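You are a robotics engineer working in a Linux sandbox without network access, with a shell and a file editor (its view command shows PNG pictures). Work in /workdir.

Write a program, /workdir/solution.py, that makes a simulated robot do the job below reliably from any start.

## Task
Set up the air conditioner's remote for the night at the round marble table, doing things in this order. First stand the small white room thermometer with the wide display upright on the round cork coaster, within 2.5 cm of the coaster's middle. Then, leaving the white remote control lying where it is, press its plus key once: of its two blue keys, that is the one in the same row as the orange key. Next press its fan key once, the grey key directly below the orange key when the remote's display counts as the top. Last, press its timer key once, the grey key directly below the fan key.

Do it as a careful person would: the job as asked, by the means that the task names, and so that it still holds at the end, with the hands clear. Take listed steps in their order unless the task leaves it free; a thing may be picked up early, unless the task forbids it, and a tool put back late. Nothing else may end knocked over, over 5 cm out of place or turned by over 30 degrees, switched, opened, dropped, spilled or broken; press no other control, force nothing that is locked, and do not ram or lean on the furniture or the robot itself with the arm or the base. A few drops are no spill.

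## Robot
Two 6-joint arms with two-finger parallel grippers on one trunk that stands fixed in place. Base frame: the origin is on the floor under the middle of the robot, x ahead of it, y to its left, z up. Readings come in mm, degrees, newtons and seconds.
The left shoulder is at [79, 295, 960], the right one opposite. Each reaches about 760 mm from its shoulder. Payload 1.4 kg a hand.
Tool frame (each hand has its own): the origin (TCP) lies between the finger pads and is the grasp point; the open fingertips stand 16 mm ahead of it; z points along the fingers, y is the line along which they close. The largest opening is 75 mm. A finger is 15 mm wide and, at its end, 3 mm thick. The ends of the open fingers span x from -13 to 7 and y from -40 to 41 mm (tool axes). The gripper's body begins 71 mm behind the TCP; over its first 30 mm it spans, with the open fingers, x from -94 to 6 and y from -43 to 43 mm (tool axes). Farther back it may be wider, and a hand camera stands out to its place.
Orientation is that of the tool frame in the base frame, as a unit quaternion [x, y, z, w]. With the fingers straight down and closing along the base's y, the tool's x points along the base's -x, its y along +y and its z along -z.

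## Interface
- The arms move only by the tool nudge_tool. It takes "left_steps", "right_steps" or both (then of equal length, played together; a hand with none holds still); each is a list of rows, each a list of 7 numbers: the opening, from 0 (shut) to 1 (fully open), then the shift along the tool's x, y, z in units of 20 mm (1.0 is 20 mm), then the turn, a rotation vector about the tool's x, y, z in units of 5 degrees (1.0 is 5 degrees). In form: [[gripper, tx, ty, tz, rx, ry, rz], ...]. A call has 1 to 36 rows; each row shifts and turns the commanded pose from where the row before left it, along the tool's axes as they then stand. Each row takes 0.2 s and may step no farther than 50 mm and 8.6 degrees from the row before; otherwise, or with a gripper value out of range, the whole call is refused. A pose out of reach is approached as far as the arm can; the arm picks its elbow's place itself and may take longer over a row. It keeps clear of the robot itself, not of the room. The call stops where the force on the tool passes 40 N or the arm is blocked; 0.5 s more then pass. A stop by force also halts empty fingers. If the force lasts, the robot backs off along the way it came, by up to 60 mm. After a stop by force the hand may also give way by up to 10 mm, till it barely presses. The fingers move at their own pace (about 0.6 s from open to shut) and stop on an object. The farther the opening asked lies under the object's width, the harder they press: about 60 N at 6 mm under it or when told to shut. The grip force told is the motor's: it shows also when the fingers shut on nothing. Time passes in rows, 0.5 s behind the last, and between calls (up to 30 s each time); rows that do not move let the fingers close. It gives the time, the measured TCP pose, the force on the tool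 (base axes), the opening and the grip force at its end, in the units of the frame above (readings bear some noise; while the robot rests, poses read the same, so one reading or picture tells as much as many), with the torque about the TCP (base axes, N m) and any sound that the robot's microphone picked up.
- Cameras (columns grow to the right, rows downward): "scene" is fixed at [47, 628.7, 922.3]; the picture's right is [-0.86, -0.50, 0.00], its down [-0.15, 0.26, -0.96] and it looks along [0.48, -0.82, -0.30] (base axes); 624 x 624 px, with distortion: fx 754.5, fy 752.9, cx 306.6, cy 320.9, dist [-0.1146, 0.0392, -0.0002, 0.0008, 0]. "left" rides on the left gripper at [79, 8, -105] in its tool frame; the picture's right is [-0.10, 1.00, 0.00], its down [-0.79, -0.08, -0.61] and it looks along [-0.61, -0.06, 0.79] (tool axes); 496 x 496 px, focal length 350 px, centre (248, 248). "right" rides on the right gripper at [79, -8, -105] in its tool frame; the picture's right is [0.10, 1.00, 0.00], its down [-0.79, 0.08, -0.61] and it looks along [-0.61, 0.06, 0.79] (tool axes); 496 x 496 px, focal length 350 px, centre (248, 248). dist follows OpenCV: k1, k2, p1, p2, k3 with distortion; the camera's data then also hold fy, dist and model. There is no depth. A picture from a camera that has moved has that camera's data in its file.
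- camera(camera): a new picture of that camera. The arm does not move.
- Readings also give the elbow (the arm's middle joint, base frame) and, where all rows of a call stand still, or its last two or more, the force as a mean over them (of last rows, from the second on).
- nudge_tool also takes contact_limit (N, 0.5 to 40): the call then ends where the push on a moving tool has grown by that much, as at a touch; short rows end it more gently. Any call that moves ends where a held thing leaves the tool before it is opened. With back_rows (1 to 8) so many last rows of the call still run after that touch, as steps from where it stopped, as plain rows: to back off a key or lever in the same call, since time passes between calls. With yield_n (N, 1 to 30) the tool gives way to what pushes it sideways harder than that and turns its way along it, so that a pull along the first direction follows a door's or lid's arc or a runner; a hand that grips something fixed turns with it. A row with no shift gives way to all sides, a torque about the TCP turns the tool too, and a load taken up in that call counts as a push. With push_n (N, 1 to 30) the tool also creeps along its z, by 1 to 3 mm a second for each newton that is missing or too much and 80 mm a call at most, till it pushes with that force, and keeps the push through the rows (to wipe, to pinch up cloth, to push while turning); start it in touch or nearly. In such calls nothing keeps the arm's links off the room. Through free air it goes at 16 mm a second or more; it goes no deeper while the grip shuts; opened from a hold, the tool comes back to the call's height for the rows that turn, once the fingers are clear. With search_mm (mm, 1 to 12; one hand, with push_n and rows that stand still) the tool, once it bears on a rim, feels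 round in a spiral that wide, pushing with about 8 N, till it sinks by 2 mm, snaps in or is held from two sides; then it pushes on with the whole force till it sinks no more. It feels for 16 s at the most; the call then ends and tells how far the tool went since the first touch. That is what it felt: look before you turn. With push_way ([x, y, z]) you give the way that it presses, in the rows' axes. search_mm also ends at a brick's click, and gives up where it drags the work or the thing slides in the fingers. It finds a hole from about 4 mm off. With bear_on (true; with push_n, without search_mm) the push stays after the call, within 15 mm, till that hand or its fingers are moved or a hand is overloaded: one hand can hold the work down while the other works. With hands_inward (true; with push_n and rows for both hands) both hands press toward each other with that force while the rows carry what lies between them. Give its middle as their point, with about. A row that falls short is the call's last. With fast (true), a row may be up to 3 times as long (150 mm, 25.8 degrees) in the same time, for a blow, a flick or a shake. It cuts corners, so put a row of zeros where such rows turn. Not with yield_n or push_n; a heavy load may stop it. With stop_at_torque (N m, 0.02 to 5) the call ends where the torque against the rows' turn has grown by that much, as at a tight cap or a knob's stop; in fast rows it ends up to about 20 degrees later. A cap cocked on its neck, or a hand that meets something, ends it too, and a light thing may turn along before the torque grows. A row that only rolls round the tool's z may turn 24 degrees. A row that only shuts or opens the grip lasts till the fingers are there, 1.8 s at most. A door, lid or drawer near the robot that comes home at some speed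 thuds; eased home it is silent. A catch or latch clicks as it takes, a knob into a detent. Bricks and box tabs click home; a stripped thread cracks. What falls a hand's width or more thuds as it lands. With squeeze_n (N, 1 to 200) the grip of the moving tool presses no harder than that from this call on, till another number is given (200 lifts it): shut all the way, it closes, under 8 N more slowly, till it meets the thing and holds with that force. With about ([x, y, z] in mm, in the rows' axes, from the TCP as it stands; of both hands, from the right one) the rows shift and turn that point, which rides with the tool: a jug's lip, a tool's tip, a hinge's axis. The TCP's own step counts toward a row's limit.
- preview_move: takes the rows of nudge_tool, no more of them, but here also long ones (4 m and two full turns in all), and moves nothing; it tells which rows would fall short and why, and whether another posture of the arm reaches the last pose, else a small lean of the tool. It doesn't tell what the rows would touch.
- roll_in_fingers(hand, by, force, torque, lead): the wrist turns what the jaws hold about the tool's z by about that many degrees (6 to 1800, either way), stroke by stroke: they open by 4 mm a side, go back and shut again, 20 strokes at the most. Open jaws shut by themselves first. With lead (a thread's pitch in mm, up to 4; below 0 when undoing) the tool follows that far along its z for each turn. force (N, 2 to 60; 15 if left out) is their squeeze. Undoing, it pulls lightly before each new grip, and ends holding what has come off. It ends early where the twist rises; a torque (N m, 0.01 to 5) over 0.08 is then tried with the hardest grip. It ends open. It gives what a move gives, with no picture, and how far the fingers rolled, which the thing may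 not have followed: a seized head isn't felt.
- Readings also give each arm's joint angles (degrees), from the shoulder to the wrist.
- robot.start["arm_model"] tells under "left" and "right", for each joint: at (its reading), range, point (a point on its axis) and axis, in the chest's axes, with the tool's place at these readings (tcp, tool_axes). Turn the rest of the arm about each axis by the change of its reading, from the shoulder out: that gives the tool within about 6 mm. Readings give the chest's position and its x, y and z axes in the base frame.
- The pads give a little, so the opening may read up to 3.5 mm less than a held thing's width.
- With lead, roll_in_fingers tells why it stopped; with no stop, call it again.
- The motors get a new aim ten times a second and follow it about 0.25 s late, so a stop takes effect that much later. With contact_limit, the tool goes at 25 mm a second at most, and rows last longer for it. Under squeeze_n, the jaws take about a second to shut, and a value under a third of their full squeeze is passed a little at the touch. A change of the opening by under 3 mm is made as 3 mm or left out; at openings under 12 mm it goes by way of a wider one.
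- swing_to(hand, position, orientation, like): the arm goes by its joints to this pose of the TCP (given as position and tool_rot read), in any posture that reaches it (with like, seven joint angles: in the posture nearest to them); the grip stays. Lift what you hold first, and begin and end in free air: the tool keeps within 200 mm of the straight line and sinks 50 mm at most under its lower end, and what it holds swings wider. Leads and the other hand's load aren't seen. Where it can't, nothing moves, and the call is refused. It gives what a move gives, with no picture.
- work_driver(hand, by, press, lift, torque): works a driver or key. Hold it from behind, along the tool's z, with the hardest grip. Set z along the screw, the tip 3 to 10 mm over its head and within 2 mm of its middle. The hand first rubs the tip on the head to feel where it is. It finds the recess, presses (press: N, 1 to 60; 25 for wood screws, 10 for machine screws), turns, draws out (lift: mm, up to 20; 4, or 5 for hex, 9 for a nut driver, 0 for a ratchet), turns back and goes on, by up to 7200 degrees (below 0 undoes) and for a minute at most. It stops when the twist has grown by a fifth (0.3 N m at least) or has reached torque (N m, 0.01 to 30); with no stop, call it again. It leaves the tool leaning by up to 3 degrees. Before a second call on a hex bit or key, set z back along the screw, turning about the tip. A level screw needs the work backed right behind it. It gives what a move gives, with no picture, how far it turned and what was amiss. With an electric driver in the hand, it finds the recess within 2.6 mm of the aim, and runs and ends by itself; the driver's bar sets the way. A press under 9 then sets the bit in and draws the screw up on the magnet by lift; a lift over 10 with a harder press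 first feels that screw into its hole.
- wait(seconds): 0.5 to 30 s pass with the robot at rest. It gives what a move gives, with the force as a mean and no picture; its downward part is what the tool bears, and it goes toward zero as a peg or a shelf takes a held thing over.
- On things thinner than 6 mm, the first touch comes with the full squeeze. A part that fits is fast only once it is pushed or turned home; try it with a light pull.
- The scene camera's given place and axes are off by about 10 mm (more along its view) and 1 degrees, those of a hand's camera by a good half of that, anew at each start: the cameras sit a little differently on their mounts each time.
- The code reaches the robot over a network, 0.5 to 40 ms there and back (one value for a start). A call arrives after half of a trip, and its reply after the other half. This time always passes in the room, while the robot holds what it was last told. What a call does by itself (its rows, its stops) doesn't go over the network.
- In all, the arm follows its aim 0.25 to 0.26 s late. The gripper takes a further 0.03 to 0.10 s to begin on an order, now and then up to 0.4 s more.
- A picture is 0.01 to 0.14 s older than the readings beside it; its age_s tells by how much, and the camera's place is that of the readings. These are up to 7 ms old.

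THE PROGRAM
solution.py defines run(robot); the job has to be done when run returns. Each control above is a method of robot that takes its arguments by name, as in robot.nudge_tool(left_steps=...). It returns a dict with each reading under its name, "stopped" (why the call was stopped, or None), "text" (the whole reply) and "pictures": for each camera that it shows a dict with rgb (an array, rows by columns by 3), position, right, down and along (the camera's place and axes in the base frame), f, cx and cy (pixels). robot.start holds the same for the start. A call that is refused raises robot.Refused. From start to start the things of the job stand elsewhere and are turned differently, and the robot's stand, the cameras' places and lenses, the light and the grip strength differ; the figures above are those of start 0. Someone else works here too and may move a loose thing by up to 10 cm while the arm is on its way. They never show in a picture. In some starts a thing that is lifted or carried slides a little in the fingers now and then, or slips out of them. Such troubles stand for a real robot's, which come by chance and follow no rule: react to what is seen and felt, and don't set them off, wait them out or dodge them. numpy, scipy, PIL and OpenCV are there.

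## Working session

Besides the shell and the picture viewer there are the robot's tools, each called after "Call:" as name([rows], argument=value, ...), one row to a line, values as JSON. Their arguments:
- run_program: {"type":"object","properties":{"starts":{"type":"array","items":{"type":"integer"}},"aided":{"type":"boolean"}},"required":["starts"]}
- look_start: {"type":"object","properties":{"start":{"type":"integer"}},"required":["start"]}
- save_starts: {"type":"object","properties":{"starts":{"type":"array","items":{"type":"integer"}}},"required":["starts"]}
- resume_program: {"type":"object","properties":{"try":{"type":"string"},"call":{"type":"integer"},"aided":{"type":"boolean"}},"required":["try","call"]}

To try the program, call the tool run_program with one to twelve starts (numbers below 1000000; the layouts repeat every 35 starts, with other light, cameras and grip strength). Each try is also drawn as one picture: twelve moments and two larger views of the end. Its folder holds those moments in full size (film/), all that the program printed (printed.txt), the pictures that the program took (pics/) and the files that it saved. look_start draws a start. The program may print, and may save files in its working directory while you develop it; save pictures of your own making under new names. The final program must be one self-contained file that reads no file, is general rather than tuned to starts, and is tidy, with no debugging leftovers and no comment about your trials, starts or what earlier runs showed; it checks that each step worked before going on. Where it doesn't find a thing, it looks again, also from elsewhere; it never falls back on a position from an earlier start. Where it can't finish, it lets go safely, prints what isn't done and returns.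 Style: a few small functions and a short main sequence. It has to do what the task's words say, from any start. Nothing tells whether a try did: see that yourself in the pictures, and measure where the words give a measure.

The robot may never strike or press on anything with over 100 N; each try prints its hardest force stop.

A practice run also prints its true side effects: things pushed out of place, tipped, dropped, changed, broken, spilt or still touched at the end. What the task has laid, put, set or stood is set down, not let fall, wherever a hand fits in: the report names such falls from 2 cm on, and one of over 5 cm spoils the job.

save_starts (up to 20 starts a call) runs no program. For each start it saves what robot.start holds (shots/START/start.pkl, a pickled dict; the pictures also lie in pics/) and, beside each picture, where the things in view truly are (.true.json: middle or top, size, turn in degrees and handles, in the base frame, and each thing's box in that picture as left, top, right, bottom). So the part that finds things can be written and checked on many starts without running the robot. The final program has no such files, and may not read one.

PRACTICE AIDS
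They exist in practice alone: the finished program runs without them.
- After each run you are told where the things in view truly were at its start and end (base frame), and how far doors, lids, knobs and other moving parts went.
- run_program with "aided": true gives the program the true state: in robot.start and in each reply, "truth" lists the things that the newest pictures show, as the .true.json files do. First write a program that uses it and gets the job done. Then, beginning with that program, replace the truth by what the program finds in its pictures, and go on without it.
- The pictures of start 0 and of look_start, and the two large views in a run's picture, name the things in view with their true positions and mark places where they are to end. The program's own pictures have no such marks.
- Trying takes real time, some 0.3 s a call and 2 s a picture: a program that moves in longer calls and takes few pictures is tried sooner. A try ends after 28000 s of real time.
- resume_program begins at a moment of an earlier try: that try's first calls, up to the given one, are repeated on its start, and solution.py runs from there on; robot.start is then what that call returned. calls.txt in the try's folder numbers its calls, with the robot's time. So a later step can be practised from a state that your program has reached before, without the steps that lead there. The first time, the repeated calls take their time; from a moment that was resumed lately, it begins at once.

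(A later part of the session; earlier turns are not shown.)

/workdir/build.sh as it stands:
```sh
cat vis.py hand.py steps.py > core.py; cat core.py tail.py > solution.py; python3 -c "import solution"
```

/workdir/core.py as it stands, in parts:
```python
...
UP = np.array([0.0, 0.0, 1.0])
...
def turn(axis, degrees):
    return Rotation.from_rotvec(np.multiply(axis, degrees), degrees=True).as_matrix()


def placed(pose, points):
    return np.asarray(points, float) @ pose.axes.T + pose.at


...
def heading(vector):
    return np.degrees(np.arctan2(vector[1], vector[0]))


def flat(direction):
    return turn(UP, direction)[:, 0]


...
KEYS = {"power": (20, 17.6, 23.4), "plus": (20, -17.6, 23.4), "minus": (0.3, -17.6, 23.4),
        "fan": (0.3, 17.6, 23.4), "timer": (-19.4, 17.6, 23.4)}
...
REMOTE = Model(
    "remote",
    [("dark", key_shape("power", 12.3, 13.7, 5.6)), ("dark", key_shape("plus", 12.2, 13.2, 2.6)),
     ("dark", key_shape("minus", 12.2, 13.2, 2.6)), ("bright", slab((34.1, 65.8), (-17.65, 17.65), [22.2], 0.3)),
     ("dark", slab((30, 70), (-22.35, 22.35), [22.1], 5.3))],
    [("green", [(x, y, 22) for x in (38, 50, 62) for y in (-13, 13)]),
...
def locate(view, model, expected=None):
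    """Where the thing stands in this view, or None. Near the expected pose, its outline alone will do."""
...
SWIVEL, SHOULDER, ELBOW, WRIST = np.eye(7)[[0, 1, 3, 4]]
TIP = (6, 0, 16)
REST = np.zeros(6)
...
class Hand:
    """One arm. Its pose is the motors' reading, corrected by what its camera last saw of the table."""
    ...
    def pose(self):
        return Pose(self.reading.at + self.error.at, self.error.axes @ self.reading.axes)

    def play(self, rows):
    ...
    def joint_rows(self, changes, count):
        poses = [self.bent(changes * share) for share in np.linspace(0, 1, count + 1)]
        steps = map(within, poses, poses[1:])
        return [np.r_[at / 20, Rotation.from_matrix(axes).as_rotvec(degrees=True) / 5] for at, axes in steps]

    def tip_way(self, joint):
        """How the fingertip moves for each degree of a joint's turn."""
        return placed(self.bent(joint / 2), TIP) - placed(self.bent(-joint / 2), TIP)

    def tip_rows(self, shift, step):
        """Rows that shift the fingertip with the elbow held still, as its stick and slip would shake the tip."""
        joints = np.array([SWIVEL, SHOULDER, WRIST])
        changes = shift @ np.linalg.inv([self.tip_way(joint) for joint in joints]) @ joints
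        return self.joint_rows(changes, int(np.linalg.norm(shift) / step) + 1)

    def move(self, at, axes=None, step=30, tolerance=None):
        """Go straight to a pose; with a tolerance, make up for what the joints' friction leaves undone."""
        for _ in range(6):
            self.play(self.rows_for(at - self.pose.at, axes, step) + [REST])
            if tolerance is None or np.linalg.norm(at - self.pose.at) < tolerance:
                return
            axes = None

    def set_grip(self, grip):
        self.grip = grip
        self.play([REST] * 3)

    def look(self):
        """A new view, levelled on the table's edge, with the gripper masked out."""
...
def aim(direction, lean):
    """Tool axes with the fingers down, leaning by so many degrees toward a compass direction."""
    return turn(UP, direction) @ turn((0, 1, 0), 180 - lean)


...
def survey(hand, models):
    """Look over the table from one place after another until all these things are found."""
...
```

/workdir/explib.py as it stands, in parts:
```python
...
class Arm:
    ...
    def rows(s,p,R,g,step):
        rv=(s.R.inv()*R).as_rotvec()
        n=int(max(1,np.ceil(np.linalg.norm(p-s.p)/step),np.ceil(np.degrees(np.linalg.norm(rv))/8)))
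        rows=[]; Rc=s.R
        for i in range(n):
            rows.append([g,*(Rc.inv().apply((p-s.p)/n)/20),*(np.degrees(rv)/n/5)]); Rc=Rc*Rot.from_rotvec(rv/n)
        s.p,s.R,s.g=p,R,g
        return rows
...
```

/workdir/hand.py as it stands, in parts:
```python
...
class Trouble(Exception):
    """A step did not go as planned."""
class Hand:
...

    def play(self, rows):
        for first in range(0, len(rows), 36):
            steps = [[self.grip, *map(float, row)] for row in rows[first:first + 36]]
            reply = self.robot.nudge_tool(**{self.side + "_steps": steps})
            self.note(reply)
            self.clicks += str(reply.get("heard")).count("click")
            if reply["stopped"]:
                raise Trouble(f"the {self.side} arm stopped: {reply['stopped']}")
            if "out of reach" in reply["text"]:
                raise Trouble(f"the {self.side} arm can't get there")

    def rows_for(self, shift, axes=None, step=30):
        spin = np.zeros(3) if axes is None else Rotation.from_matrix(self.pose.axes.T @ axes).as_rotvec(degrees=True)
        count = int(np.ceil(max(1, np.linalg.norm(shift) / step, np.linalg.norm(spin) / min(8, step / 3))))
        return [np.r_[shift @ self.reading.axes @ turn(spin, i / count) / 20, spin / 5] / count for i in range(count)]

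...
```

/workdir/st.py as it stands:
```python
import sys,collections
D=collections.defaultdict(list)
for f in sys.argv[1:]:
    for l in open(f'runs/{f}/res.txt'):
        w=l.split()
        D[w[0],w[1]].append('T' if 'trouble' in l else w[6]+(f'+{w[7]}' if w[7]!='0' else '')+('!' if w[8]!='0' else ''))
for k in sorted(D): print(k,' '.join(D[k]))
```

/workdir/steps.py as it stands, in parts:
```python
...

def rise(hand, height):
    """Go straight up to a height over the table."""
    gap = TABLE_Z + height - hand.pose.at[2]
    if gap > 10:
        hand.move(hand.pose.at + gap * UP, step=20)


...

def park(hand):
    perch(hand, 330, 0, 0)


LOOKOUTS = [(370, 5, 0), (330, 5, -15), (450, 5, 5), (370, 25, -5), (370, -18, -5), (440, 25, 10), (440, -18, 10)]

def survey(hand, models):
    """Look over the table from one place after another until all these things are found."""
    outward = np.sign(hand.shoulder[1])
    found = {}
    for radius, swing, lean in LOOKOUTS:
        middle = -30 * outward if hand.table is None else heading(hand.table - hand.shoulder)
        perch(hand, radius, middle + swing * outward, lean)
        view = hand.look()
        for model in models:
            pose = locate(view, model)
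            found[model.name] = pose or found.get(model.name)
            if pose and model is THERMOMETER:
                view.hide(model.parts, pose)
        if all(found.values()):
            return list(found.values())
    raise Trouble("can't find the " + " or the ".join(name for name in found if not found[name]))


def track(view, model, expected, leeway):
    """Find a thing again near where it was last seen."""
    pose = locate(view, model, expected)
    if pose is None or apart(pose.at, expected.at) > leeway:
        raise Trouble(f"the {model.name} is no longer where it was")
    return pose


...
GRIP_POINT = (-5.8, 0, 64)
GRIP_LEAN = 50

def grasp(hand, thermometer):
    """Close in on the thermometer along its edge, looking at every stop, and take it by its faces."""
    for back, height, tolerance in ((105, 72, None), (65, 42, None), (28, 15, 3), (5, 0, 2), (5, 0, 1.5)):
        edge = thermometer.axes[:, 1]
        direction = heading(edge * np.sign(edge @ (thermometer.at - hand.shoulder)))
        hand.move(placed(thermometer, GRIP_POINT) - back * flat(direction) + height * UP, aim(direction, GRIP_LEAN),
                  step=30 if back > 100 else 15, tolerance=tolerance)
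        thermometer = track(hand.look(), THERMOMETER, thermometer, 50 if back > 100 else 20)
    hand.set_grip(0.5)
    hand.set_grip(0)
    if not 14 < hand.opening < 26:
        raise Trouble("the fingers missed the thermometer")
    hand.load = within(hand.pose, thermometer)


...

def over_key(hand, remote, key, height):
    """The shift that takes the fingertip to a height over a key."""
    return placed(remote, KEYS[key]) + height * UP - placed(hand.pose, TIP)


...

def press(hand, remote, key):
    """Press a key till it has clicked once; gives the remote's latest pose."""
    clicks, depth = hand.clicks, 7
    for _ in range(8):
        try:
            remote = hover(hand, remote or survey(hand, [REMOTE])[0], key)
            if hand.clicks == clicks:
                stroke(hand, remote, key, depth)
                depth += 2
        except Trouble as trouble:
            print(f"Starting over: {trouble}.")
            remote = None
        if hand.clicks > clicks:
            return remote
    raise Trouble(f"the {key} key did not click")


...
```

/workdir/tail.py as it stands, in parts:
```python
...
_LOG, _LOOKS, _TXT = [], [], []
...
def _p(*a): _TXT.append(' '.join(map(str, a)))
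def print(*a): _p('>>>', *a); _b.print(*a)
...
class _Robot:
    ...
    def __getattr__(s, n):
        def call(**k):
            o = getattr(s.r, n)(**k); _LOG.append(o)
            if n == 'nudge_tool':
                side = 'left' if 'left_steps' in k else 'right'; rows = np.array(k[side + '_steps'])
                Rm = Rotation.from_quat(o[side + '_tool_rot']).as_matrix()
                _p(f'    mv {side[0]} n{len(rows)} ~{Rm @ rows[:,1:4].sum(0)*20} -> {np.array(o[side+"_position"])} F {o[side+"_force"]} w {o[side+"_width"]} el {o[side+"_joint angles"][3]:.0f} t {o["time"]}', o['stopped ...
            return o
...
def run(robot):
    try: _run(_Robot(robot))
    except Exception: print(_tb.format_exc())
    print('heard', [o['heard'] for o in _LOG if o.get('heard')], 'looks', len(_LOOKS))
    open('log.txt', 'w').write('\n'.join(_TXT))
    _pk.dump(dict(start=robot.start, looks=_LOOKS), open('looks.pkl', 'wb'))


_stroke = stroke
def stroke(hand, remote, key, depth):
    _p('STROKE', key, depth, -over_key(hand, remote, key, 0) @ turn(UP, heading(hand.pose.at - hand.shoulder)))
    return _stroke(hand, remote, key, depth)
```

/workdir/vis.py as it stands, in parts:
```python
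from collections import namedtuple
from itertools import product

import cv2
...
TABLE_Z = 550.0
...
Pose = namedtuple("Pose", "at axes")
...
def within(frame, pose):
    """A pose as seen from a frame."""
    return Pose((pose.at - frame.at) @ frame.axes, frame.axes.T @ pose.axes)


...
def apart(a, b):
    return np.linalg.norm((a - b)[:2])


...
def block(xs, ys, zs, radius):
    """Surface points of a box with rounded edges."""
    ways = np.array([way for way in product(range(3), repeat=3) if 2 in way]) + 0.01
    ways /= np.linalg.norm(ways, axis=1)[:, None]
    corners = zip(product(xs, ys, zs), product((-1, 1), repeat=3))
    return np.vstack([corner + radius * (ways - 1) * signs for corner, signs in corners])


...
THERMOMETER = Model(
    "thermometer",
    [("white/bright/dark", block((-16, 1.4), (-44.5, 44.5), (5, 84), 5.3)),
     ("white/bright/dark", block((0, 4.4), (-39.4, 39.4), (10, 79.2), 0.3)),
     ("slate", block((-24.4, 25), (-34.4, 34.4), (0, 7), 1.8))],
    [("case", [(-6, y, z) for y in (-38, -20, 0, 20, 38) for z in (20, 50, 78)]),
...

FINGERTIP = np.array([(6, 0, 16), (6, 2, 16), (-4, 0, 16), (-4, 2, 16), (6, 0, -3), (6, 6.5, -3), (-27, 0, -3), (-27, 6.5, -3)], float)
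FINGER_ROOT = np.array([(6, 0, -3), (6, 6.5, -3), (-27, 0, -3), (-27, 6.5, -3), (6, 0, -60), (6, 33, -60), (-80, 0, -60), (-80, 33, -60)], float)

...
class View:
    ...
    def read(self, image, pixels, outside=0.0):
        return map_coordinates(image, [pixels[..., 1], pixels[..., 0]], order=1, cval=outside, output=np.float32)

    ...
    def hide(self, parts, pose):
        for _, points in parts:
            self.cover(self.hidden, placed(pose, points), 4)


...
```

```bash
cd /workdir && python3 st.py 017_start0; grep -v " N 1 0 0" runs/017_start0/res.txt | sort | cut -c1-170 | head -40
```

```text
('14', '0.2') 1 1+1 1 1+1 1 1 1+1 1 2+1 2 1+1 1 1 2+1 2 2+2 1+1
('14', '0.5') 1 1 1 1 1 1 1 1 1 1 1 1 1 1 1+1 1 1
('14', 'S') 1 1 1 1 1+1 1 1 2 1+1 1 1 2+1 1 2+1 1+1 1 3+1
('22', '0.3') 2 2+1 2+1 2 1+1 1 2 3+1 1+1 1 1 1 1+1 1 2 2+1 1+2
('22', '0.55') 1 1 1 1 1 1 1 1 1 1 1 1 1 1 1 1 1
('22', 'S') 1 1 1 1 1 1 1 1 1 1 1 1 1 2 1 1 1
('30', '0.55') 1 1 1 1 1 2 1 2 2 1 1 1 0 1 1 1 2
('30', '1.1') 1 1 0 1 1 1 0 1 1 1 1 1 0+1 1 1 0 1
('30', 'S') 2 1 1 1 1 1 1 0 1 1 1 1 1 1 1 1 1
('9', '0.1') 2 1 1 1+1 1 1 2+1 1 1 1+1 3+1 1 1+1 1 2 2 1
14 0.2 fan s2 d10 N 1 1 0 el 58.1 dj [ 1.3 -0.1 -0.9] miss [-1.2  0.1  9.1] low [-3.2  1.7 -1.6] [('fan', 1.2)]
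14 0.2 fan s2 d7 N 1 1 0 el 52.4 dj [ 1.6 -0.7 -1.4] miss [-2.  -0.9 10.2] low [ 0.9 -1.   0. ] [('fan', 0.8)]
14 0.2 fan s2 d7 N 2 1 0 el 55.0 dj [ 1.4 -1.  -0.1] miss [ 0.9 -0.5  7.5] low [ 0.6  0.  -0.8] [('fan', 1.2)]
14 0.2 fan s4 d10 N 1 1 0 el 68.0 dj [ 1.6 -0.5 -0.6] miss [-2.3 -0.1 10.5] low [-4.8 -0.2 -1.1] [('fan', 1.2)]
14 0.2 plus s2 d7 N 2 2 0 el 53.3 dj [ 1.5 -0.2 -1.7] miss [-1.3  0.2 10.8] low [-0.7  0.5 -1.1] [('plus', 1.2)]
14 0.2 plus s4 d10 N 1 1 0 el 61.9 dj [ 1.6 -0.2 -1.3] miss [-0.1 -0.8 11.1] low [-1.4  1.1 -1.1] [('plus', 1.2)]
14 0.2 plus s4 d7 N 1 1 0 el 66.3 dj [ 1.5 -0.5 -0.8] miss [-2.  -0.4  9.4] low [-2.6 -1.  -0.9] [('plus', 1.2)]
14 0.2 plus s4 d7 N 2 0 0 el 57.7 dj [ 1.  -0.5 -0.7] miss [ 2.  -0.3  5. ] low [ 3.3 -0.2 -0.6] [('plus', 1.2)]
14 0.2 timer s4 d7 N 2 0 0 el 64.8 dj [ 1.7 -0.6 -1.2] miss [-0.6  1.5 10.4] low [ 0.1  1.4 -1.1] [('timer', 1.2)]
14 0.2 timer s4 d7 N 2 1 0 el 69.4 dj [ 1.3 -0.4 -1.2] miss [-0.9 -0.3  8. ] low [ 0.7  0.6 -0.4] [('timer', 1.2)]
14 0.5 plus s2 d7 N 1 1 0 el 40.2 dj [ 1.5  0.  -0.6] miss [ 0.2 -0.7 12.3] low [-0.8 -0.5 -1.3] [('plus', 1.2)]
14 S fan s4 d10 N 1 1 0 el 40.9 dj [ 1.7 -1.3  0.9] miss [-0.6 -0.5  9. ] low [-1.5  0.3 -0.8] [('fan', 1.2)]
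14 S fan s4 d7 N 1 1 0 el 30.1 dj [ 2.4 -2.9  1.3] miss [-0.4  1.   7.8] low [ 1.4  1.2 -1. ] [('fan', 1.2)]
14 S fan s4 d7 N 2 1 0 el 31.6 dj [ 2.2 -2.   1.1] miss [-0.8 -0.8  9.8] low [-0.4  0.8 -0.8] [('fan', 0.9)]
14 S plus s2 d10 N 1 1 0 el 46.5 dj [ 1.8 -0.5  0.4] miss [ 1.4  0.3 12. ] low [ 0.1  0.3 -1.4] [('plus', 1.2)]
14 S plus s2 d10 N 3 1 0 el 26.6 dj [ 2.4 -2.4  1.4] miss [ 2.  -0.5 12.1] low [ 2.7 -0.8  0.3] []
14 S plus s2 d7 N 2 0 0 el 41.0 dj [ 1.1  0.6 -1. ] miss [-0.7 -0.3 10.4] low [ 0.1 -0.8 -1.1] [('plus', 1.2)]
14 S plus s4 d10 N 2 1 0 el 28.6 dj [-0.2  1.  -1.5] miss [-2.1 -0.8  3.2] low [ 1.3 -0.7  0.4] []
22 0.3 fan s2 d10 N 1 2 0 el 67.5 dj [ 1.6  0.3 -1.4] miss [ 0.2 -0.5 12.5] low [-1.9 -0.4 -1. ] [('fan', 1.2)]
22 0.3 fan s2 d7 N 2 1 0 el 80.3 dj [ 1.5  0.  -1.6] miss [ 1.   0.9 10.5] low [ 0.9  1.9 -0.2] [('fan', 1.2)]
22 0.3 fan s4 d7 N 1 1 0 el 77.4 dj [ 1.4  0.  -2. ] miss [2.4 0.5 9. ] low [ 4.   1.4 -0.7] [('fan', 1.2)]
22 0.3 fan s4 d7 N 3 1 0 el 75.5 dj [ 1.5 -0.6 -1.2] miss [-1.5  0.3  8.4] low [ 0.5  0.4 -0.7] [('fan', 1.2)]
22 0.3 plus s2 d10 N 2 1 0 el 69.8 dj [ 1.9 -0.3 -2.7] miss [-1.6  0.9 11.6] low [ 2.7  1.  -0.6] [('plus', 0.8)]
22 0.3 plus s2 d7 N 1 1 0 el 70.5 dj [ 1.4 -0.4 -1. ] miss [ 0.1 -0.4  8.5] low [ 0.7 -0.7 -0.9] [('plus', 1.2)]
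22 0.3 plus s4 d7 N 2 0 0 el 75.8 dj [ 1.4 -0.3 -1.5] miss [ 0.8 -0.   8.8] low [ 2.6 -0.2 -0.8] [('plus', 1.2)]
22 0.3 plus s4 d7 N 2 0 0 el 77.9 dj [ 1.3 -0.1 -1.2] miss [-1.8  0.6  8.2] low [-2.3  0.6 -0.9] [('plus', 0.9)]
22 0.3 plus s4 d7 N 2 0 0 el 81.0 dj [ 1.8  0.  -1.7] miss [ 0.6  0.8 12.4] low [-0.4  0.5 -1.3] [('plus', 1.2)]
22 0.3 timer s2 d7 N 1 1 0 el 81.7 dj [ 1.4 -0.1 -1.3] miss [0.5 0.1 9.1] low [ 0.  -0.6 -0.5] [('timer', 1.2)]
22 0.3 timer s2 d7 N 2 0 0 el 77.7 dj [ 1.2 -0.1 -1.5] miss [-1.6  0.   6.6] low [ 0.5  0.8 -0.9] [('timer', 1.2)]
22 0.3 timer s4 d10 N 2 1 0 el 86.6 dj [ 2.   0.1 -2. ] miss [ 0.6 -0.4 12.6] low [ 0.1  0.3 -1. ] [('timer', 1.2)]
22 S plus s4 d10 N 2 0 0 el 59.1 dj [ 1.7 -0.5  0.2] miss [-0.9 -0.6 12. ] low [-0.9 -0.3 -1.4] [('plus', 1.2)]
30 0.55 fan s4 d10 N 2 0 0 el 77.6 dj [ 1.5 -0.2 -0.9] miss [-1.8  1.  10. ] low [-1.   1.8 -1.3] [('fan', 1.2)]
30 0.55 fan s4 d10 N 2 0 0 el 82.0 dj [ 1.6  0.  -1.4] miss [-1.7  0.8  9.9] low [-0.7  1.4 -1.5] [('fan', 1.2)]
30 0.55 plus s4 d7 N 0 0 0 el 78.0 dj [ 0.9  0.1 -1. ] miss [-1.8 -1.1  7.6] low [-0.9 -1.  -0.2] [('plus', 0.6)]
30 0.55 timer s2 d7 N 2 0 0 el 91.2 dj [ 1.8 -0.1 -1.4] miss [-0.6  0.8 11. ] low [ 0.6  1.3 -1. ] [('timer', 1.2)]
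30 0.55 timer s4 d10 N 2 0 0 el 88.3 dj [ 1.6  0.  -1.8] miss [0.4 0.3 9.4] low [ 2.9  0.2 -1.1] [('timer', 1.2)]
30 1.1 fan s2 d7 N 0 0 0 el 75.2 dj [0.8 0.3 0.5] miss [-0.9  0.7  8.8] low [-0.8  0.9  0.1] [('fan', 0.6)]
30 1.1 timer s4 d10 N 0 1 0 el 74.6 dj [1.2 0.  0.4] miss [-0.9 -0.  10.6] low [ 1.3 -0.9 -0.3] [('timer', 0.7)]
30 1.1 timer s4 d7 N 0 0 0 el 72.8 dj [ 1.1 -0.3  1. ] miss [-1.2  0.2  9.2] low [-0.8 -0.1 -0.1] [('timer', 0.3)]
30 1.1 timer s4 d7 N 0 0 0 el 79.6 dj [ 1.  -0.3  1.4] miss [-1.5  1.9  8.9] low [-2.3  0.7 -0.5] [('timer', 0.6)]
```

```bash
cd /workdir && cat > exp9.py <<'E'


def _run(robot):
    rng = np.random.default_rng(int(abs(robot.start['right_position'][0] * 100)))
    hand = Hand(robot, "right")
    hand.look()
    remote, = survey(hand, [REMOTE])
    hand.set_grip(0)
    out = []
    kinds = [(22, 0, 0), (22, .5, 0), (22, .5, .4), (22, 0, .4), (30, .5, 0), (30, .5, .4), (30, 1, 0), (22, 1, 0)]
    for n in range(160):
        key = ('plus', 'fan', 'timer')[n % 3]
        lean, w, e = kinds[n % len(kinds)]
        speed, depth = rng.choice([2, 4]), rng.choice([9, 12])
        target = placed(remote, KEYS[key]); direction = heading(target - hand.shoulder)
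        J = SHOULDER + w * WRIST + e * ELBOW
        axes = aim(direction, lean + 5 * (1 + w + e))
        try:
            hand.move(target + 45 * UP + 45 * flat(direction) - axes @ TIP, axes)
            hand.play(hand.joint_rows(3 * ELBOW, 3))
            c0 = hand.clicks
            for i, height in enumerate((28, 18, 10, 10, 10)):
                way = hand.tip_way(J); arc = way / way[2]
                off = placed(hand.pose, TIP) - placed(remote, KEYS[key])
                drop = max(0, off[2] - height)
                hand.play(hand.tip_rows(off[2] * arc - off, 6) + hand.joint_rows(-J * drop / way[2], int(drop / 5) + 1))
                if i == 1: remote = locate(hand.look(), REMOTE, remote) or remote
                off = placed(hand.pose, TIP) - placed(remote, KEYS[key])
                miss = (off - arc * off[2]) @ turn(UP, direction); miss[2] = off[2]
                if i > 1 and np.linalg.norm(miss[:2]) < 2.5 and off[2] < 14: break
            c1 = hand.clicks; j0 = hand.joints; way = hand.tip_way(J)
            hand.play(hand.joint_rows(-J * (off[2] + depth) / way[2], int((off[2] + depth) / speed) + 1) + [REST] + hand.joint_rows(J * 40 / way[2], 4))
            out.append(f'{lean} w{w}e{e} {key} s{speed} d{depth} N {hand.clicks - c1} 0 {c1 - c0} el {j0[3]} back {np.linalg.norm(arc[:2]):.2f} stops {i + 1} miss {miss}')
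        except (Trouble, robot.Refused) as t:
            out.append(f'{lean} w{w}e{e} trouble {t}'); hand.move(hand.pose.at + 30 * UP)
        _LOOKS.clear(); del _LOG[:-8]; _TXT.clear()
    open('res.txt', 'w').write('\n'.join(out) + '\n')
    _LOG.clear()
E
cat core.py tail.py exp9.py > solution.py
```

```text
(no output)
```

Call:
run_program(starts=[0,1], aided=true)

```text
start 0: the program ran to its end; ended at 1774 s after 1150 calls; force stops 0; side effects: none; picture: runs/018_start0/film.png
truly, at the start (base frame, mm): room thermometer middle [434.0, 161.0, 592.0], turned -90.0 degrees; coaster top [630.0, 81.0, 556.0], turned -135.0 degrees; white remote plus key middle [518.0, -79.0, 573.0], slid to -0.0 (shut 0.0, open 1.0); white remote fan key middle [496.0, -45.0, 573.0], slid to -0.0 (shut 0.0, open 1.0); white remote timer key middle [477.0, -46.0, 573.0], slid to -0.0 (shut 0.0, open 1.0); white remote light key middle [479.0, -82.0, 573.0], slid to -0.0 (shut 0.0, open 1.0); white remote turbo key middle [478.0, -64.0, 573.0], slid to -0.0 (shut 0.0, open 1.0); white remote minus key middle [498.0, -80.0, 573.0], slid to -0.0 (shut 0.0, open 1.0); white remote swing key middle [497.0, -63.0, 573.0], slid to -0.0 (shut 0.0, open 1.0); white remote mode key middle [517.0, -61.0, 573.0], slid to -0.0 (shut 0.0, open 1.0); white remote control middle [497.0, -63.0, 561.0], turned -86.0 degrees; white remote power key middle [516.0, -44.0, 573.0], slid to -0.0 (shut 0.0, open 1.0); coaster middle [630.0, 81.0, 553.0], turned -135.0 degrees; round marble table middle [544.0, -32.0, 275.0], turned -90.0 degrees; remote stand middle [724.0, -112.0, 600.0], turned -90.0 degrees
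truly, at the end (base frame, mm): room thermometer middle [434.0, 161.0, 592.0], turned -90.0 degrees; coaster top [630.0, 81.0, 556.0], turned -135.0 degrees; white remote plus key middle [514.0, -82.0, 573.0], slid to -0.0 (shut 0.0, open 1.0); white remote fan key middle [492.0, -49.0, 573.0], slid to -0.0 (shut 0.0, open 1.0); white remote timer key middle [473.0, -50.0, 573.0], slid to -0.0 (shut 0.0, open 1.0); white remote mode key middle [513.0, -65.0, 573.0], slid to -0.0 (shut 0.0, open 1.0); white remote power key middle [512.0, -47.0, 573.0], slid to -0.0 (shut 0.0, open 1.0); white remote minus key middle [495.0, -84.0, 573.0], slid to -0.0 (shut 0.0, open 1.0); white remote swing key middle [493.0, -66.0, 573.0], slid to -0.0 (shut 0.0, open 1.0); white remote control middle [494.0, -66.0, 561.0], turned -85.0 degrees; white remote light key middle [476.0, -85.0, 573.0], slid to -0.0 (shut 0.0, open 1.0); white remote turbo key middle [474.0, -68.0, 573.0], slid to -0.0 (shut 0.0, open 1.0); round marble table middle [544.0, -32.0, 275.0], turned -90.0 degrees; coaster middle [630.0, 81.0, 553.0], turned -135.0 degrees; remote stand middle [724.0, -112.0, 600.0], turned -90.0 degrees
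truly, parts that move: white remote plus key slides from 0 (shut) to 1 (open) mm: -0 at the start, -0 to -0 on the way, -0 at the end; white remote fan key slides from 0 (shut) to 1 (open) mm: -0 at the start, -0 to -0 on the way, -0 at the end; white remote timer key slides from 0 (shut) to 1 (open) mm: -0 at the start, -0 to -0 on the way, -0 at the end; white remote light key slides from 0 (shut) to 1 (open) mm: -0 at the start, -0 to -0 on the way, -0 at the end; white remote turbo key slides from 0 (shut) to 1 (open) mm: -0 at the start, -0 to -0 on the way, -0 at the end; white remote minus key slides from 0 (shut) to 1 (open) mm: -0 at the start, -0 to -0 on the way, -0 at the end; white remote swing key slides from 0 (shut) to 1 (open) mm: -0 at the start, -0 to -0 on the way, -0 at the end; white remote mode key slides from 0 (shut) to 1 (open) mm: -0 at the start, -0 to -0 on the way, -0 at the end
heard [] looks 0

start 1: the program ran to its end; ended at 1762 s after 1129 calls; force stops 0; side effects: white remote cell2 was pushed out of place; white remote was pushed out of place; white remote cell1 was pushed out of place; picture: runs/018_start1/film.png
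truly, at the start (base frame, mm): room thermometer middle [406.0, -2.0, 592.0], turned -90.0 degrees; coaster top [601.0, 38.0, 556.0], turned -131.0 degrees; white remote plus key middle [418.0, -129.0, 573.0], slid to -0.0 (shut 0.0, open 1.0); white remote fan key middle [396.0, -95.0, 573.0], slid to -0.0 (shut 0.0, open 1.0); white remote timer key middle [377.0, -96.0, 573.0], slid to -0.0 (shut 0.0, open 1.0); white remote light key middle [379.0, -131.0, 573.0], slid to -0.0 (shut 0.0, open 1.0); white remote minus key middle [398.0, -130.0, 573.0], slid to -0.0 (shut 0.0, open 1.0); white remote turbo key middle [378.0, -114.0, 573.0], slid to -0.0 (shut 0.0, open 1.0); white remote swing key middle [397.0, -113.0, 573.0], slid to -0.0 (shut 0.0, open 1.0); white remote mode key middle [417.0, -111.0, 573.0], slid to -0.0 (shut 0.0, open 1.0); white remote control middle [397.0, -113.0, 561.0], turned -86.0 degrees; white remote power key middle [416.0, -94.0, 573.0], slid to -0.0 (shut 0.0, open 1.0); coaster middle [601.0, 38.0, 553.0], turned -131.0 degrees; remote stand middle [624.0, -162.0, 600.0], turned -90.0 degrees; round marble table middle [444.0, -82.0, 275.0], turned -90.0 degrees
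truly, at the end (base frame, mm): room thermometer middle [406.0, -2.0, 592.0], turned -90.0 degrees; coaster top [601.0, 38.0, 556.0], turned -131.0 degrees; white remote plus key middle [470.0, -104.0, 573.0], slid to -0.0 (shut 0.0, open 1.0); white remote fan key middle [449.0, -70.0, 573.0], slid to -0.0 (shut 0.0, open 1.0); white remote timer key middle [430.0, -71.0, 573.0], slid to -0.0 (shut 0.0, open 1.0); white remote mode key middle [470.0, -87.0, 573.0], slid to -0.0 (shut 0.0, open 1.0); white remote power key middle [469.0, -69.0, 573.0], slid to -0.0 (shut 0.0, open 1.0); white remote minus key middle [450.0, -105.0, 573.0], slid to -0.0 (shut 0.0, open 1.0); white remote swing key middle [450.0, -88.0, 573.0], slid to -0.0 (shut 0.0, open 1.0); white remote control middle [450.0, -88.0, 561.0], turned -87.0 degrees; white remote light key middle [431.0, -106.0, 573.0], slid to -0.0 (shut 0.0, open 1.0); white remote turbo key middle [431.0, -89.0, 573.0], slid to -0.0 (shut 0.0, open 1.0); white remote battery lid middle [401.0, -90.0, 552.0], slid to 0.0 (shut 0.0, open 54.0); round marble table middle [444.0, -82.0, 275.0], turned -90.0 degrees; remote stand middle [624.0, -162.0, 600.0], turned -90.0 degrees; coaster middle [601.0, 38.0, 553.0], turned -131.0 degrees
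truly, parts that move: white remote plus key slides from 0 (shut) to 1 (open) mm: -0 at the start, -0 to -0 on the way, -0 at the end; white remote fan key slides from 0 (shut) to 1 (open) mm: -0 at the start, -0 to -0 on the way, -0 at the end; white remote timer key slides from 0 (shut) to 1 (open) mm: -0 at the start, -0 to -0 on the way, -0 at the end; white remote light key slides from 0 (shut) to 1 (open) mm: -0 at the start, -0 to -0 on the way, -0 at the end; white remote minus key slides from 0 (shut) to 1 (open) mm: -0 at the start, -0 to -0 on the way, -0 at the end; white remote turbo key slides from 0 (shut) to 1 (open) mm: -0 at the start, -0 to -0 on the way, -0 at the end; white remote swing key slides from 0 (shut) to 1 (open) mm: -0 at the start, -0 to -0 on the way, -0 at the end; white remote mode key slides from 0 (shut) to 1 (open) mm: -0 at the start, -0 to -0 on the way, -0 at the end
heard [] looks 0
```

```bash
cd /workdir; for r in $(ls runs | tail -2); do echo $r; python3 st.py $r; grep -v " N 1 0 0" runs/$r/res.txt | sort | cut -c1-120 | head -16; done
```

```text
018_start0
('22', 'w0.5e0') 1 1 1 1 1 1 1 2 1 1 1 1 1 1 1 1 1 1 1 1
('22', 'w0.5e0.4') 1 1 1 1 1 1 1 0 1 1 1 1 1 1 1 1 1 1 1 2
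('22', 'w0e0') 1 1 1 1 1 1 1 1 1 1 1 1 1 1 2 1 1 1 1 1
('22', 'w0e0.4') 1 1 1 1 1 1 1 1 1 1 1 1 1 1 1 1 1 1 1 1
('22', 'w1e0') 1 1 1 1 1 1 2 2 1 1 1 1 1 2 2 1 1 2 3 2
('30', 'w0.5e0') 1 1 1 1 1 1 1 1 2 1 1 1 1 1 1 1 1 1 1 1
('30', 'w0.5e0.4') 1 1 1 1 1 1 1 1 1 1 1 1 1 1 1 1 1 1 1 1
('30', 'w1e0') 1 1 1 1 1 1 1 1 1 1 1 1 1 1 1 1 1 1 1 1
22 w0.5e0 plus s4 d9 N 2 0 0 el 72.9 back 0.91 stops 3 miss [-0.5 -0.1  8.9]
22 w0.5e0.4 fan s2 d9 N 0 0 0 el 78.3 back 1.03 stops 3 miss [1.4 0.3 8.1]
22 w0.5e0.4 fan s4 d9 N 2 0 0 el 79.5 back 1.02 stops 3 miss [-1.4  1.2 10.3]
22 w0e0 fan s4 d9 N 2 0 0 el 69.3 back 0.73 stops 3 miss [-0.9  0.8  9.1]
22 w1e0 fan s4 d12 N 2 0 0 el 77.3 back 1.05 stops 3 miss [-1.9 -0.9 10.3]
22 w1e0 fan s4 d12 N 3 0 0 el 78.9 back 1.11 stops 4 miss [-2.5 -0.1  8.9]
22 w1e0 plus s2 d12 N 2 0 0 el 77.7 back 1.07 stops 3 miss [-1.2  0.9 10.5]
22 w1e0 plus s2 d9 N 2 0 0 el 77.5 back 1.06 stops 3 miss [0.  0.5 9.9]
22 w1e0 plus s4 d9 N 2 0 0 el 76.6 back 1.11 stops 4 miss [ 0.1 -0.8  8.2]
22 w1e0 timer s2 d9 N 2 0 0 el 86.3 back 1.08 stops 3 miss [-0.9  1.3  9.5]
22 w1e0 timer s4 d9 N 2 0 0 el 86.1 back 1.06 stops 3 miss [-0.3  0.4 12. ]
30 w0.5e0 timer s4 d9 N 2 0 0 el 92.6 back 0.95 stops 4 miss [-1.7  0.3  7.8]
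018_start1
('22', 'w0.5e0') 1 1 1 1 1 1 1 1 1 1 1 1 1 1 1 1 1 1 1 1
('22', 'w0.5e0.4') 1 1 1 2 1 1 1 1 1 1 1 1 1 1 1 1 1 1 1 1
('22', 'w0e0') 1 1 1 1 1 1 1 1 1 1 1 1 1 1 1 1 1 1 1 1
('22', 'w0e0.4') 1 1 1 1 1 1 1 1 1 1 1 1 1 1 1 1 1 1 1 1
('22', 'w1e0') 1 1 1 1 1 1 1 1 1 1 1 1 1 1 1 1 1 2 2 1
('30', 'w0.5e0') 1 1 1 1 1 1 1 1 1 1 1 1 1 1 1 1 1 1 1 1
('30', 'w0.5e0.4') 1 1 1 1 1 0 1 1 1 1 1 1 2 1 1 1 1 1 1 1
('30', 'w1e0') 1 1 1 1 1 1 1 1 1 1 1 1 1 1 1 1 1 1 1 1
22 w0.5e0.4 timer s2 d9 N 2 0 0 el 115.9 back 1.38 stops 3 miss [0.7 0.1 9.6]
22 w1e0 fan s2 d12 N 2 0 0 el 97.8 back 1.17 stops 3 miss [ 0.3 -0.1 10.2]
22 w1e0 timer s4 d9 N 2 0 0 el 103.4 back 1.19 stops 3 miss [-1.4 -0.4 10.9]
30 w0.5e0.4 plus s2 d9 N 0 0 0 el 116.9 back 1.23 stops 3 miss [-1.   1.7 10.4]
30 w0.5e0.4 timer s2 d9 N 2 0 0 el 116.7 back 1.23 stops 3 miss [ 0.1  0.8 10.1]
```

```bash
cd /workdir && grep -h -A3 "Starting over: the therm" runs/012_start0/log.txt runs/012_start17/log.txt >/dev/null; for r in 012_start0 012_start17; do grep "  thermometer" runs/$r/log.txt | head -5 | cut -c1-90; done
python3 - <<'E'
s=open('vis.py').read()
s=s.replace('''
FINGERTIP =''','''REMOTE_BODY = [("plastic", block((-81, 81), (-27.5, 27.5), (0, 23), 2))]

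FINGERTIP =''')
open('vis.py','w').write(s)

s=open('hand.py').read()
s=s.replace('''    def play(self, rows):
        for first in range(0, len(rows), 36):
            steps = [[self.grip, *map(float, row)] for row in rows[first:first + 36]]
            reply = self.robot.nudge_tool(**{self.side + "_steps": steps})
''','''    def steps(self, rows):
        return {self.side + "_steps": [[self.grip, *map(float, row)] for row in rows]}

    def can_play(self, rows):
        return "fall short" not in self.robot.preview_move(**self.steps(rows))["text"]

    def play(self, rows):
        for first in range(0, len(rows), 36):
            reply = self.robot.nudge_tool(**self.steps(rows[first:first + 36]))
''')
open('hand.py','w').write(s)

s=open('steps.py').read()
a=s.index('def rise('); b=s.index('def park(')
s=s[:a]+'''def lift(hand):
    """Raise the hand clear of everything on the table, slanting forward if the robot's body is in the way."""
    for slant in (0, 0.5, 1.5):
        gap = TABLE_Z + 150 - hand.pose.at[2]
        if gap > 15:
            with suppress(Trouble):
                hand.move(hand.pose.at + gap * np.array([slant, 0, 1]), step=20)


def perch(hand, radius, direction, lean):
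    """Go to a place high over the table, so far from the shoulder, or as near to it as the arm gets."""
    lift(hand)
    with suppress(Trouble):
        hand.move(hand.shoulder + radius * flat(direction) + 290 * UP, aim(direction, lean))


'''+s[b:]
a=s.index('def survey('); b=s.index('def track(')
s=s[:a]+'''def survey(hand, models):
    """Look over the table from one place after another until all these things are found, the remote first."""
    outward = np.sign(hand.shoulder[1])
    found = {model.name: None for model in models}
    for radius, swing, lean in 2 * LOOKOUTS:
        middle = -30 * outward if hand.table is None else heading(hand.table - hand.shoulder)
        perch(hand, radius, middle + swing * outward, lean)
        view = hand.look()
        for model in models:
            if view.table is not None and (model is REMOTE or found["remote"]):
                found[model.name] = locate(view, model) or found[model.name]
            if found[model.name]:
                view.hide(REMOTE_BODY if model is REMOTE else model.parts, found[model.name])
        if all(found.values()):
            return list(found.values())
    raise Trouble("can't find the " + " or the ".join(name for name in found if not found[name]))


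'''+s[b:]
a=s.index('GRIP_LEAN = 50'); b=s.index('    hand.set_grip(0.5)')
s=s[:a]+'''

def grip_pose(hand, thermometer, lean, distance):
    """The tool's pose at some distance from taking the thermometer by its faces, coming along its edge."""
    edge = thermometer.axes[:, 1]
    direction = heading(edge * np.sign(edge @ (thermometer.at - hand.shoulder)))
    return Pose(placed(thermometer, GRIP_POINT) - distance * aim(direction, lean + 8)[:, 2], aim(direction, lean))


def choose_lean(hand, thermometer):
    """The most that the hand can lean at the thermometer: the more it leans, the farther it can carry it."""
    for lean in (50, 40, 30, 20, 10):
        far, near = (grip_pose(hand, thermometer, lean, distance) for distance in (128, -10))
        if hand.can_play(hand.rows_for(far.at - hand.pose.at, far.axes) + [np.r_[within(far, near).at / 20, 0, 0, 0]]):
            return lean
    raise Trouble("the thermometer is out of reach")


def grasp(hand, thermometer):
    """Close in on the thermometer, looking at every stop, and take it."""
    lean = choose_lean(hand, thermometer)
    for distance, step, tolerance, leeway in ((128, 30, None, 40), (77, 15, None, 20), (32, 15, 3, 20), (4, 15, 2.5, 10)):
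        hand.move(*grip_pose(hand, thermometer, lean, distance), step, tolerance)
        thermometer = track(hand.look(), THERMOMETER, thermometer, leeway)
'''+s[b:]
a=s.index('def over_key('); b=s.index('def press(')
s=s[:a]+'''# All three joints bear toward the key. One that gave way under it would make the fingertip hop and press twice.
PUSH = SHOULDER + 0.25 * WRIST + 0.2 * ELBOW


def push_rows(hand, drop, step):
    return hand.joint_rows(PUSH * drop / -hand.tip_way(PUSH)[2], int(abs(drop) / step) + 1)


def sight(hand, remote, key):
    """The fingertip's height over a key, and the level shift that brings the key into the path of a push."""
    way, offset = hand.tip_way(PUSH), placed(hand.pose, TIP) - placed(remote, KEYS[key])
    return offset[2], offset[2] * way / way[2] - offset


def hover(hand, remote, key):
    """Bring the fingertip down toward a key, correcting by what the camera sees at each stop."""
    target = placed(remote, KEYS[key])
    direction = heading(target - hand.shoulder)
    axes = aim(direction, np.clip((apart(target, hand.shoulder) - 425) / 4, 28, 42))
    hand.move(target + 55 * UP + 55 * flat(direction) - axes @ TIP, axes)
    hand.play(hand.joint_rows(3 * ELBOW, 3))
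    for goal in (28, 18, 10, 10, 10, 10, 10):
        remote = track(hand.look(), REMOTE, remote, 40 if goal > 20 else 15)
        height, shift = sight(hand, remote, key)
        if height < 4:
            break
        if height < 15 and np.linalg.norm(shift) < 2.5:
            return remote, height
        hand.play(hand.tip_rows(shift, 6) + push_rows(hand, max(0, height - goal), 5))
    raise Trouble(f"the fingertip did not settle over the {key} key")


'''+s[b:]
s=s.replace('''    clicks, depth = hand.clicks, 7''','''    clicks, depth = hand.clicks, 12''')
s=s.replace('''            remote = hover(hand, remote or survey(hand, [REMOTE])[0], key)
            if hand.clicks == clicks:
                stroke(hand, remote, key, depth)
                depth += 2
''','''            remote, height = hover(hand, remote or survey(hand, [REMOTE])[0], key)
            if hand.clicks == clicks:
                hand.play(push_rows(hand, height + depth, 2.5) + [REST] + push_rows(hand, -28 - depth, 11))
                depth += 1
''')
open('steps.py','w').write(s)
s=open('vis.py').read()
s=s.replace("from itertools import product\n","from contextlib import suppress\nfrom itertools import product\n")
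open('vis.py','w').write(s)

s=open('tail.py').read()
s=s[:s.index('_stroke = stroke')]
s+='''
_sight = sight
def sight(hand, remote, key):
    h, sh = _sight(hand, remote, key)
    _p('SIGHT', key, round(h, 1), sh @ turn(UP, heading(hand.pose.at - hand.shoulder)), 'lean', round(np.degrees(np.arccos(-hand.pose.axes[2, 2]))))
    return h, sh
_choose = choose_lean
def choose_lean(*a):
    l = _choose(*a); _p('LEAN', l); return l
_press = press
EXTRA = 0
def press(hand, remote, key):
    remote = _press(hand, remote, key)
    if key == 'timer' and EXTRA:
        n = len(_LOOKS)
        for k in ('plus', 'fan', 'timer') * EXTRA: remote = _press(hand, remote, k); del _LOOKS[n:]
    return remote
'''
s=s.replace("""print('heard', [o['heard'] for o in _LOG if o.get('heard')], 'looks', len(_LOOKS))""","""print('heard', ' '.join(str(o['heard'].count('click') or o['heard']) for o in _LOG if o.get('heard')), 'looks', len(_LOOKS))""")
s=s.replace("q not in ('time', 'text',","q not in ('head pan, tilt', 'time', 'text',").replace("('left_', 'right_', 'chest', 'time', 'heard')","('left_', 'right_', 'chest', 'time', 'heard', 'head', 'truth', 'left joints', 'right joints')")
open('tail.py','w').write(s)
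E
sh build.sh; sed -i 's/^EXTRA = 0/EXTRA = 6/' solution.py
```

```text
     thermometer 0.97/0.49 at [432.8 149.  555.1] yaw -3.1 up [0.8 0.1]
     thermometer 0.63/0.55 at [441.9 181.9 550.6] yaw -5.4 up [-3.2  0.6]
     thermometer 0.47/0.76 at [431.1 183.  549.2] yaw -8.4 up [ 0.3 -0.8]
     thermometer NONE ['0.55/0.51', '0.53/0.51', '0.52/0.51']
     thermometer 0.94/0.49 at [432.2 148.9 554.3] yaw -3.1 up [1. 0.]
     thermometer 0.77/0.31 at [ 751.3 -144.3  548.5] yaw -168.5 up [ 0.1 -1.3]
     thermometer NONE ['0.47/0.54', '0.46/0.53', '0.46/0.52']
     thermometer 0.90/0.59 at [301.9  55.7 552.9] yaw 2.7 up [ 0.4 -0.3]
     thermometer 0.78/0.75 at [298.3  60.5 552.6] yaw 2.1 up [1.6 0.2]
     thermometer 0.94/0.75 at [295.   58.7 552.3] yaw 0.9 up [1.7 0.2]
```

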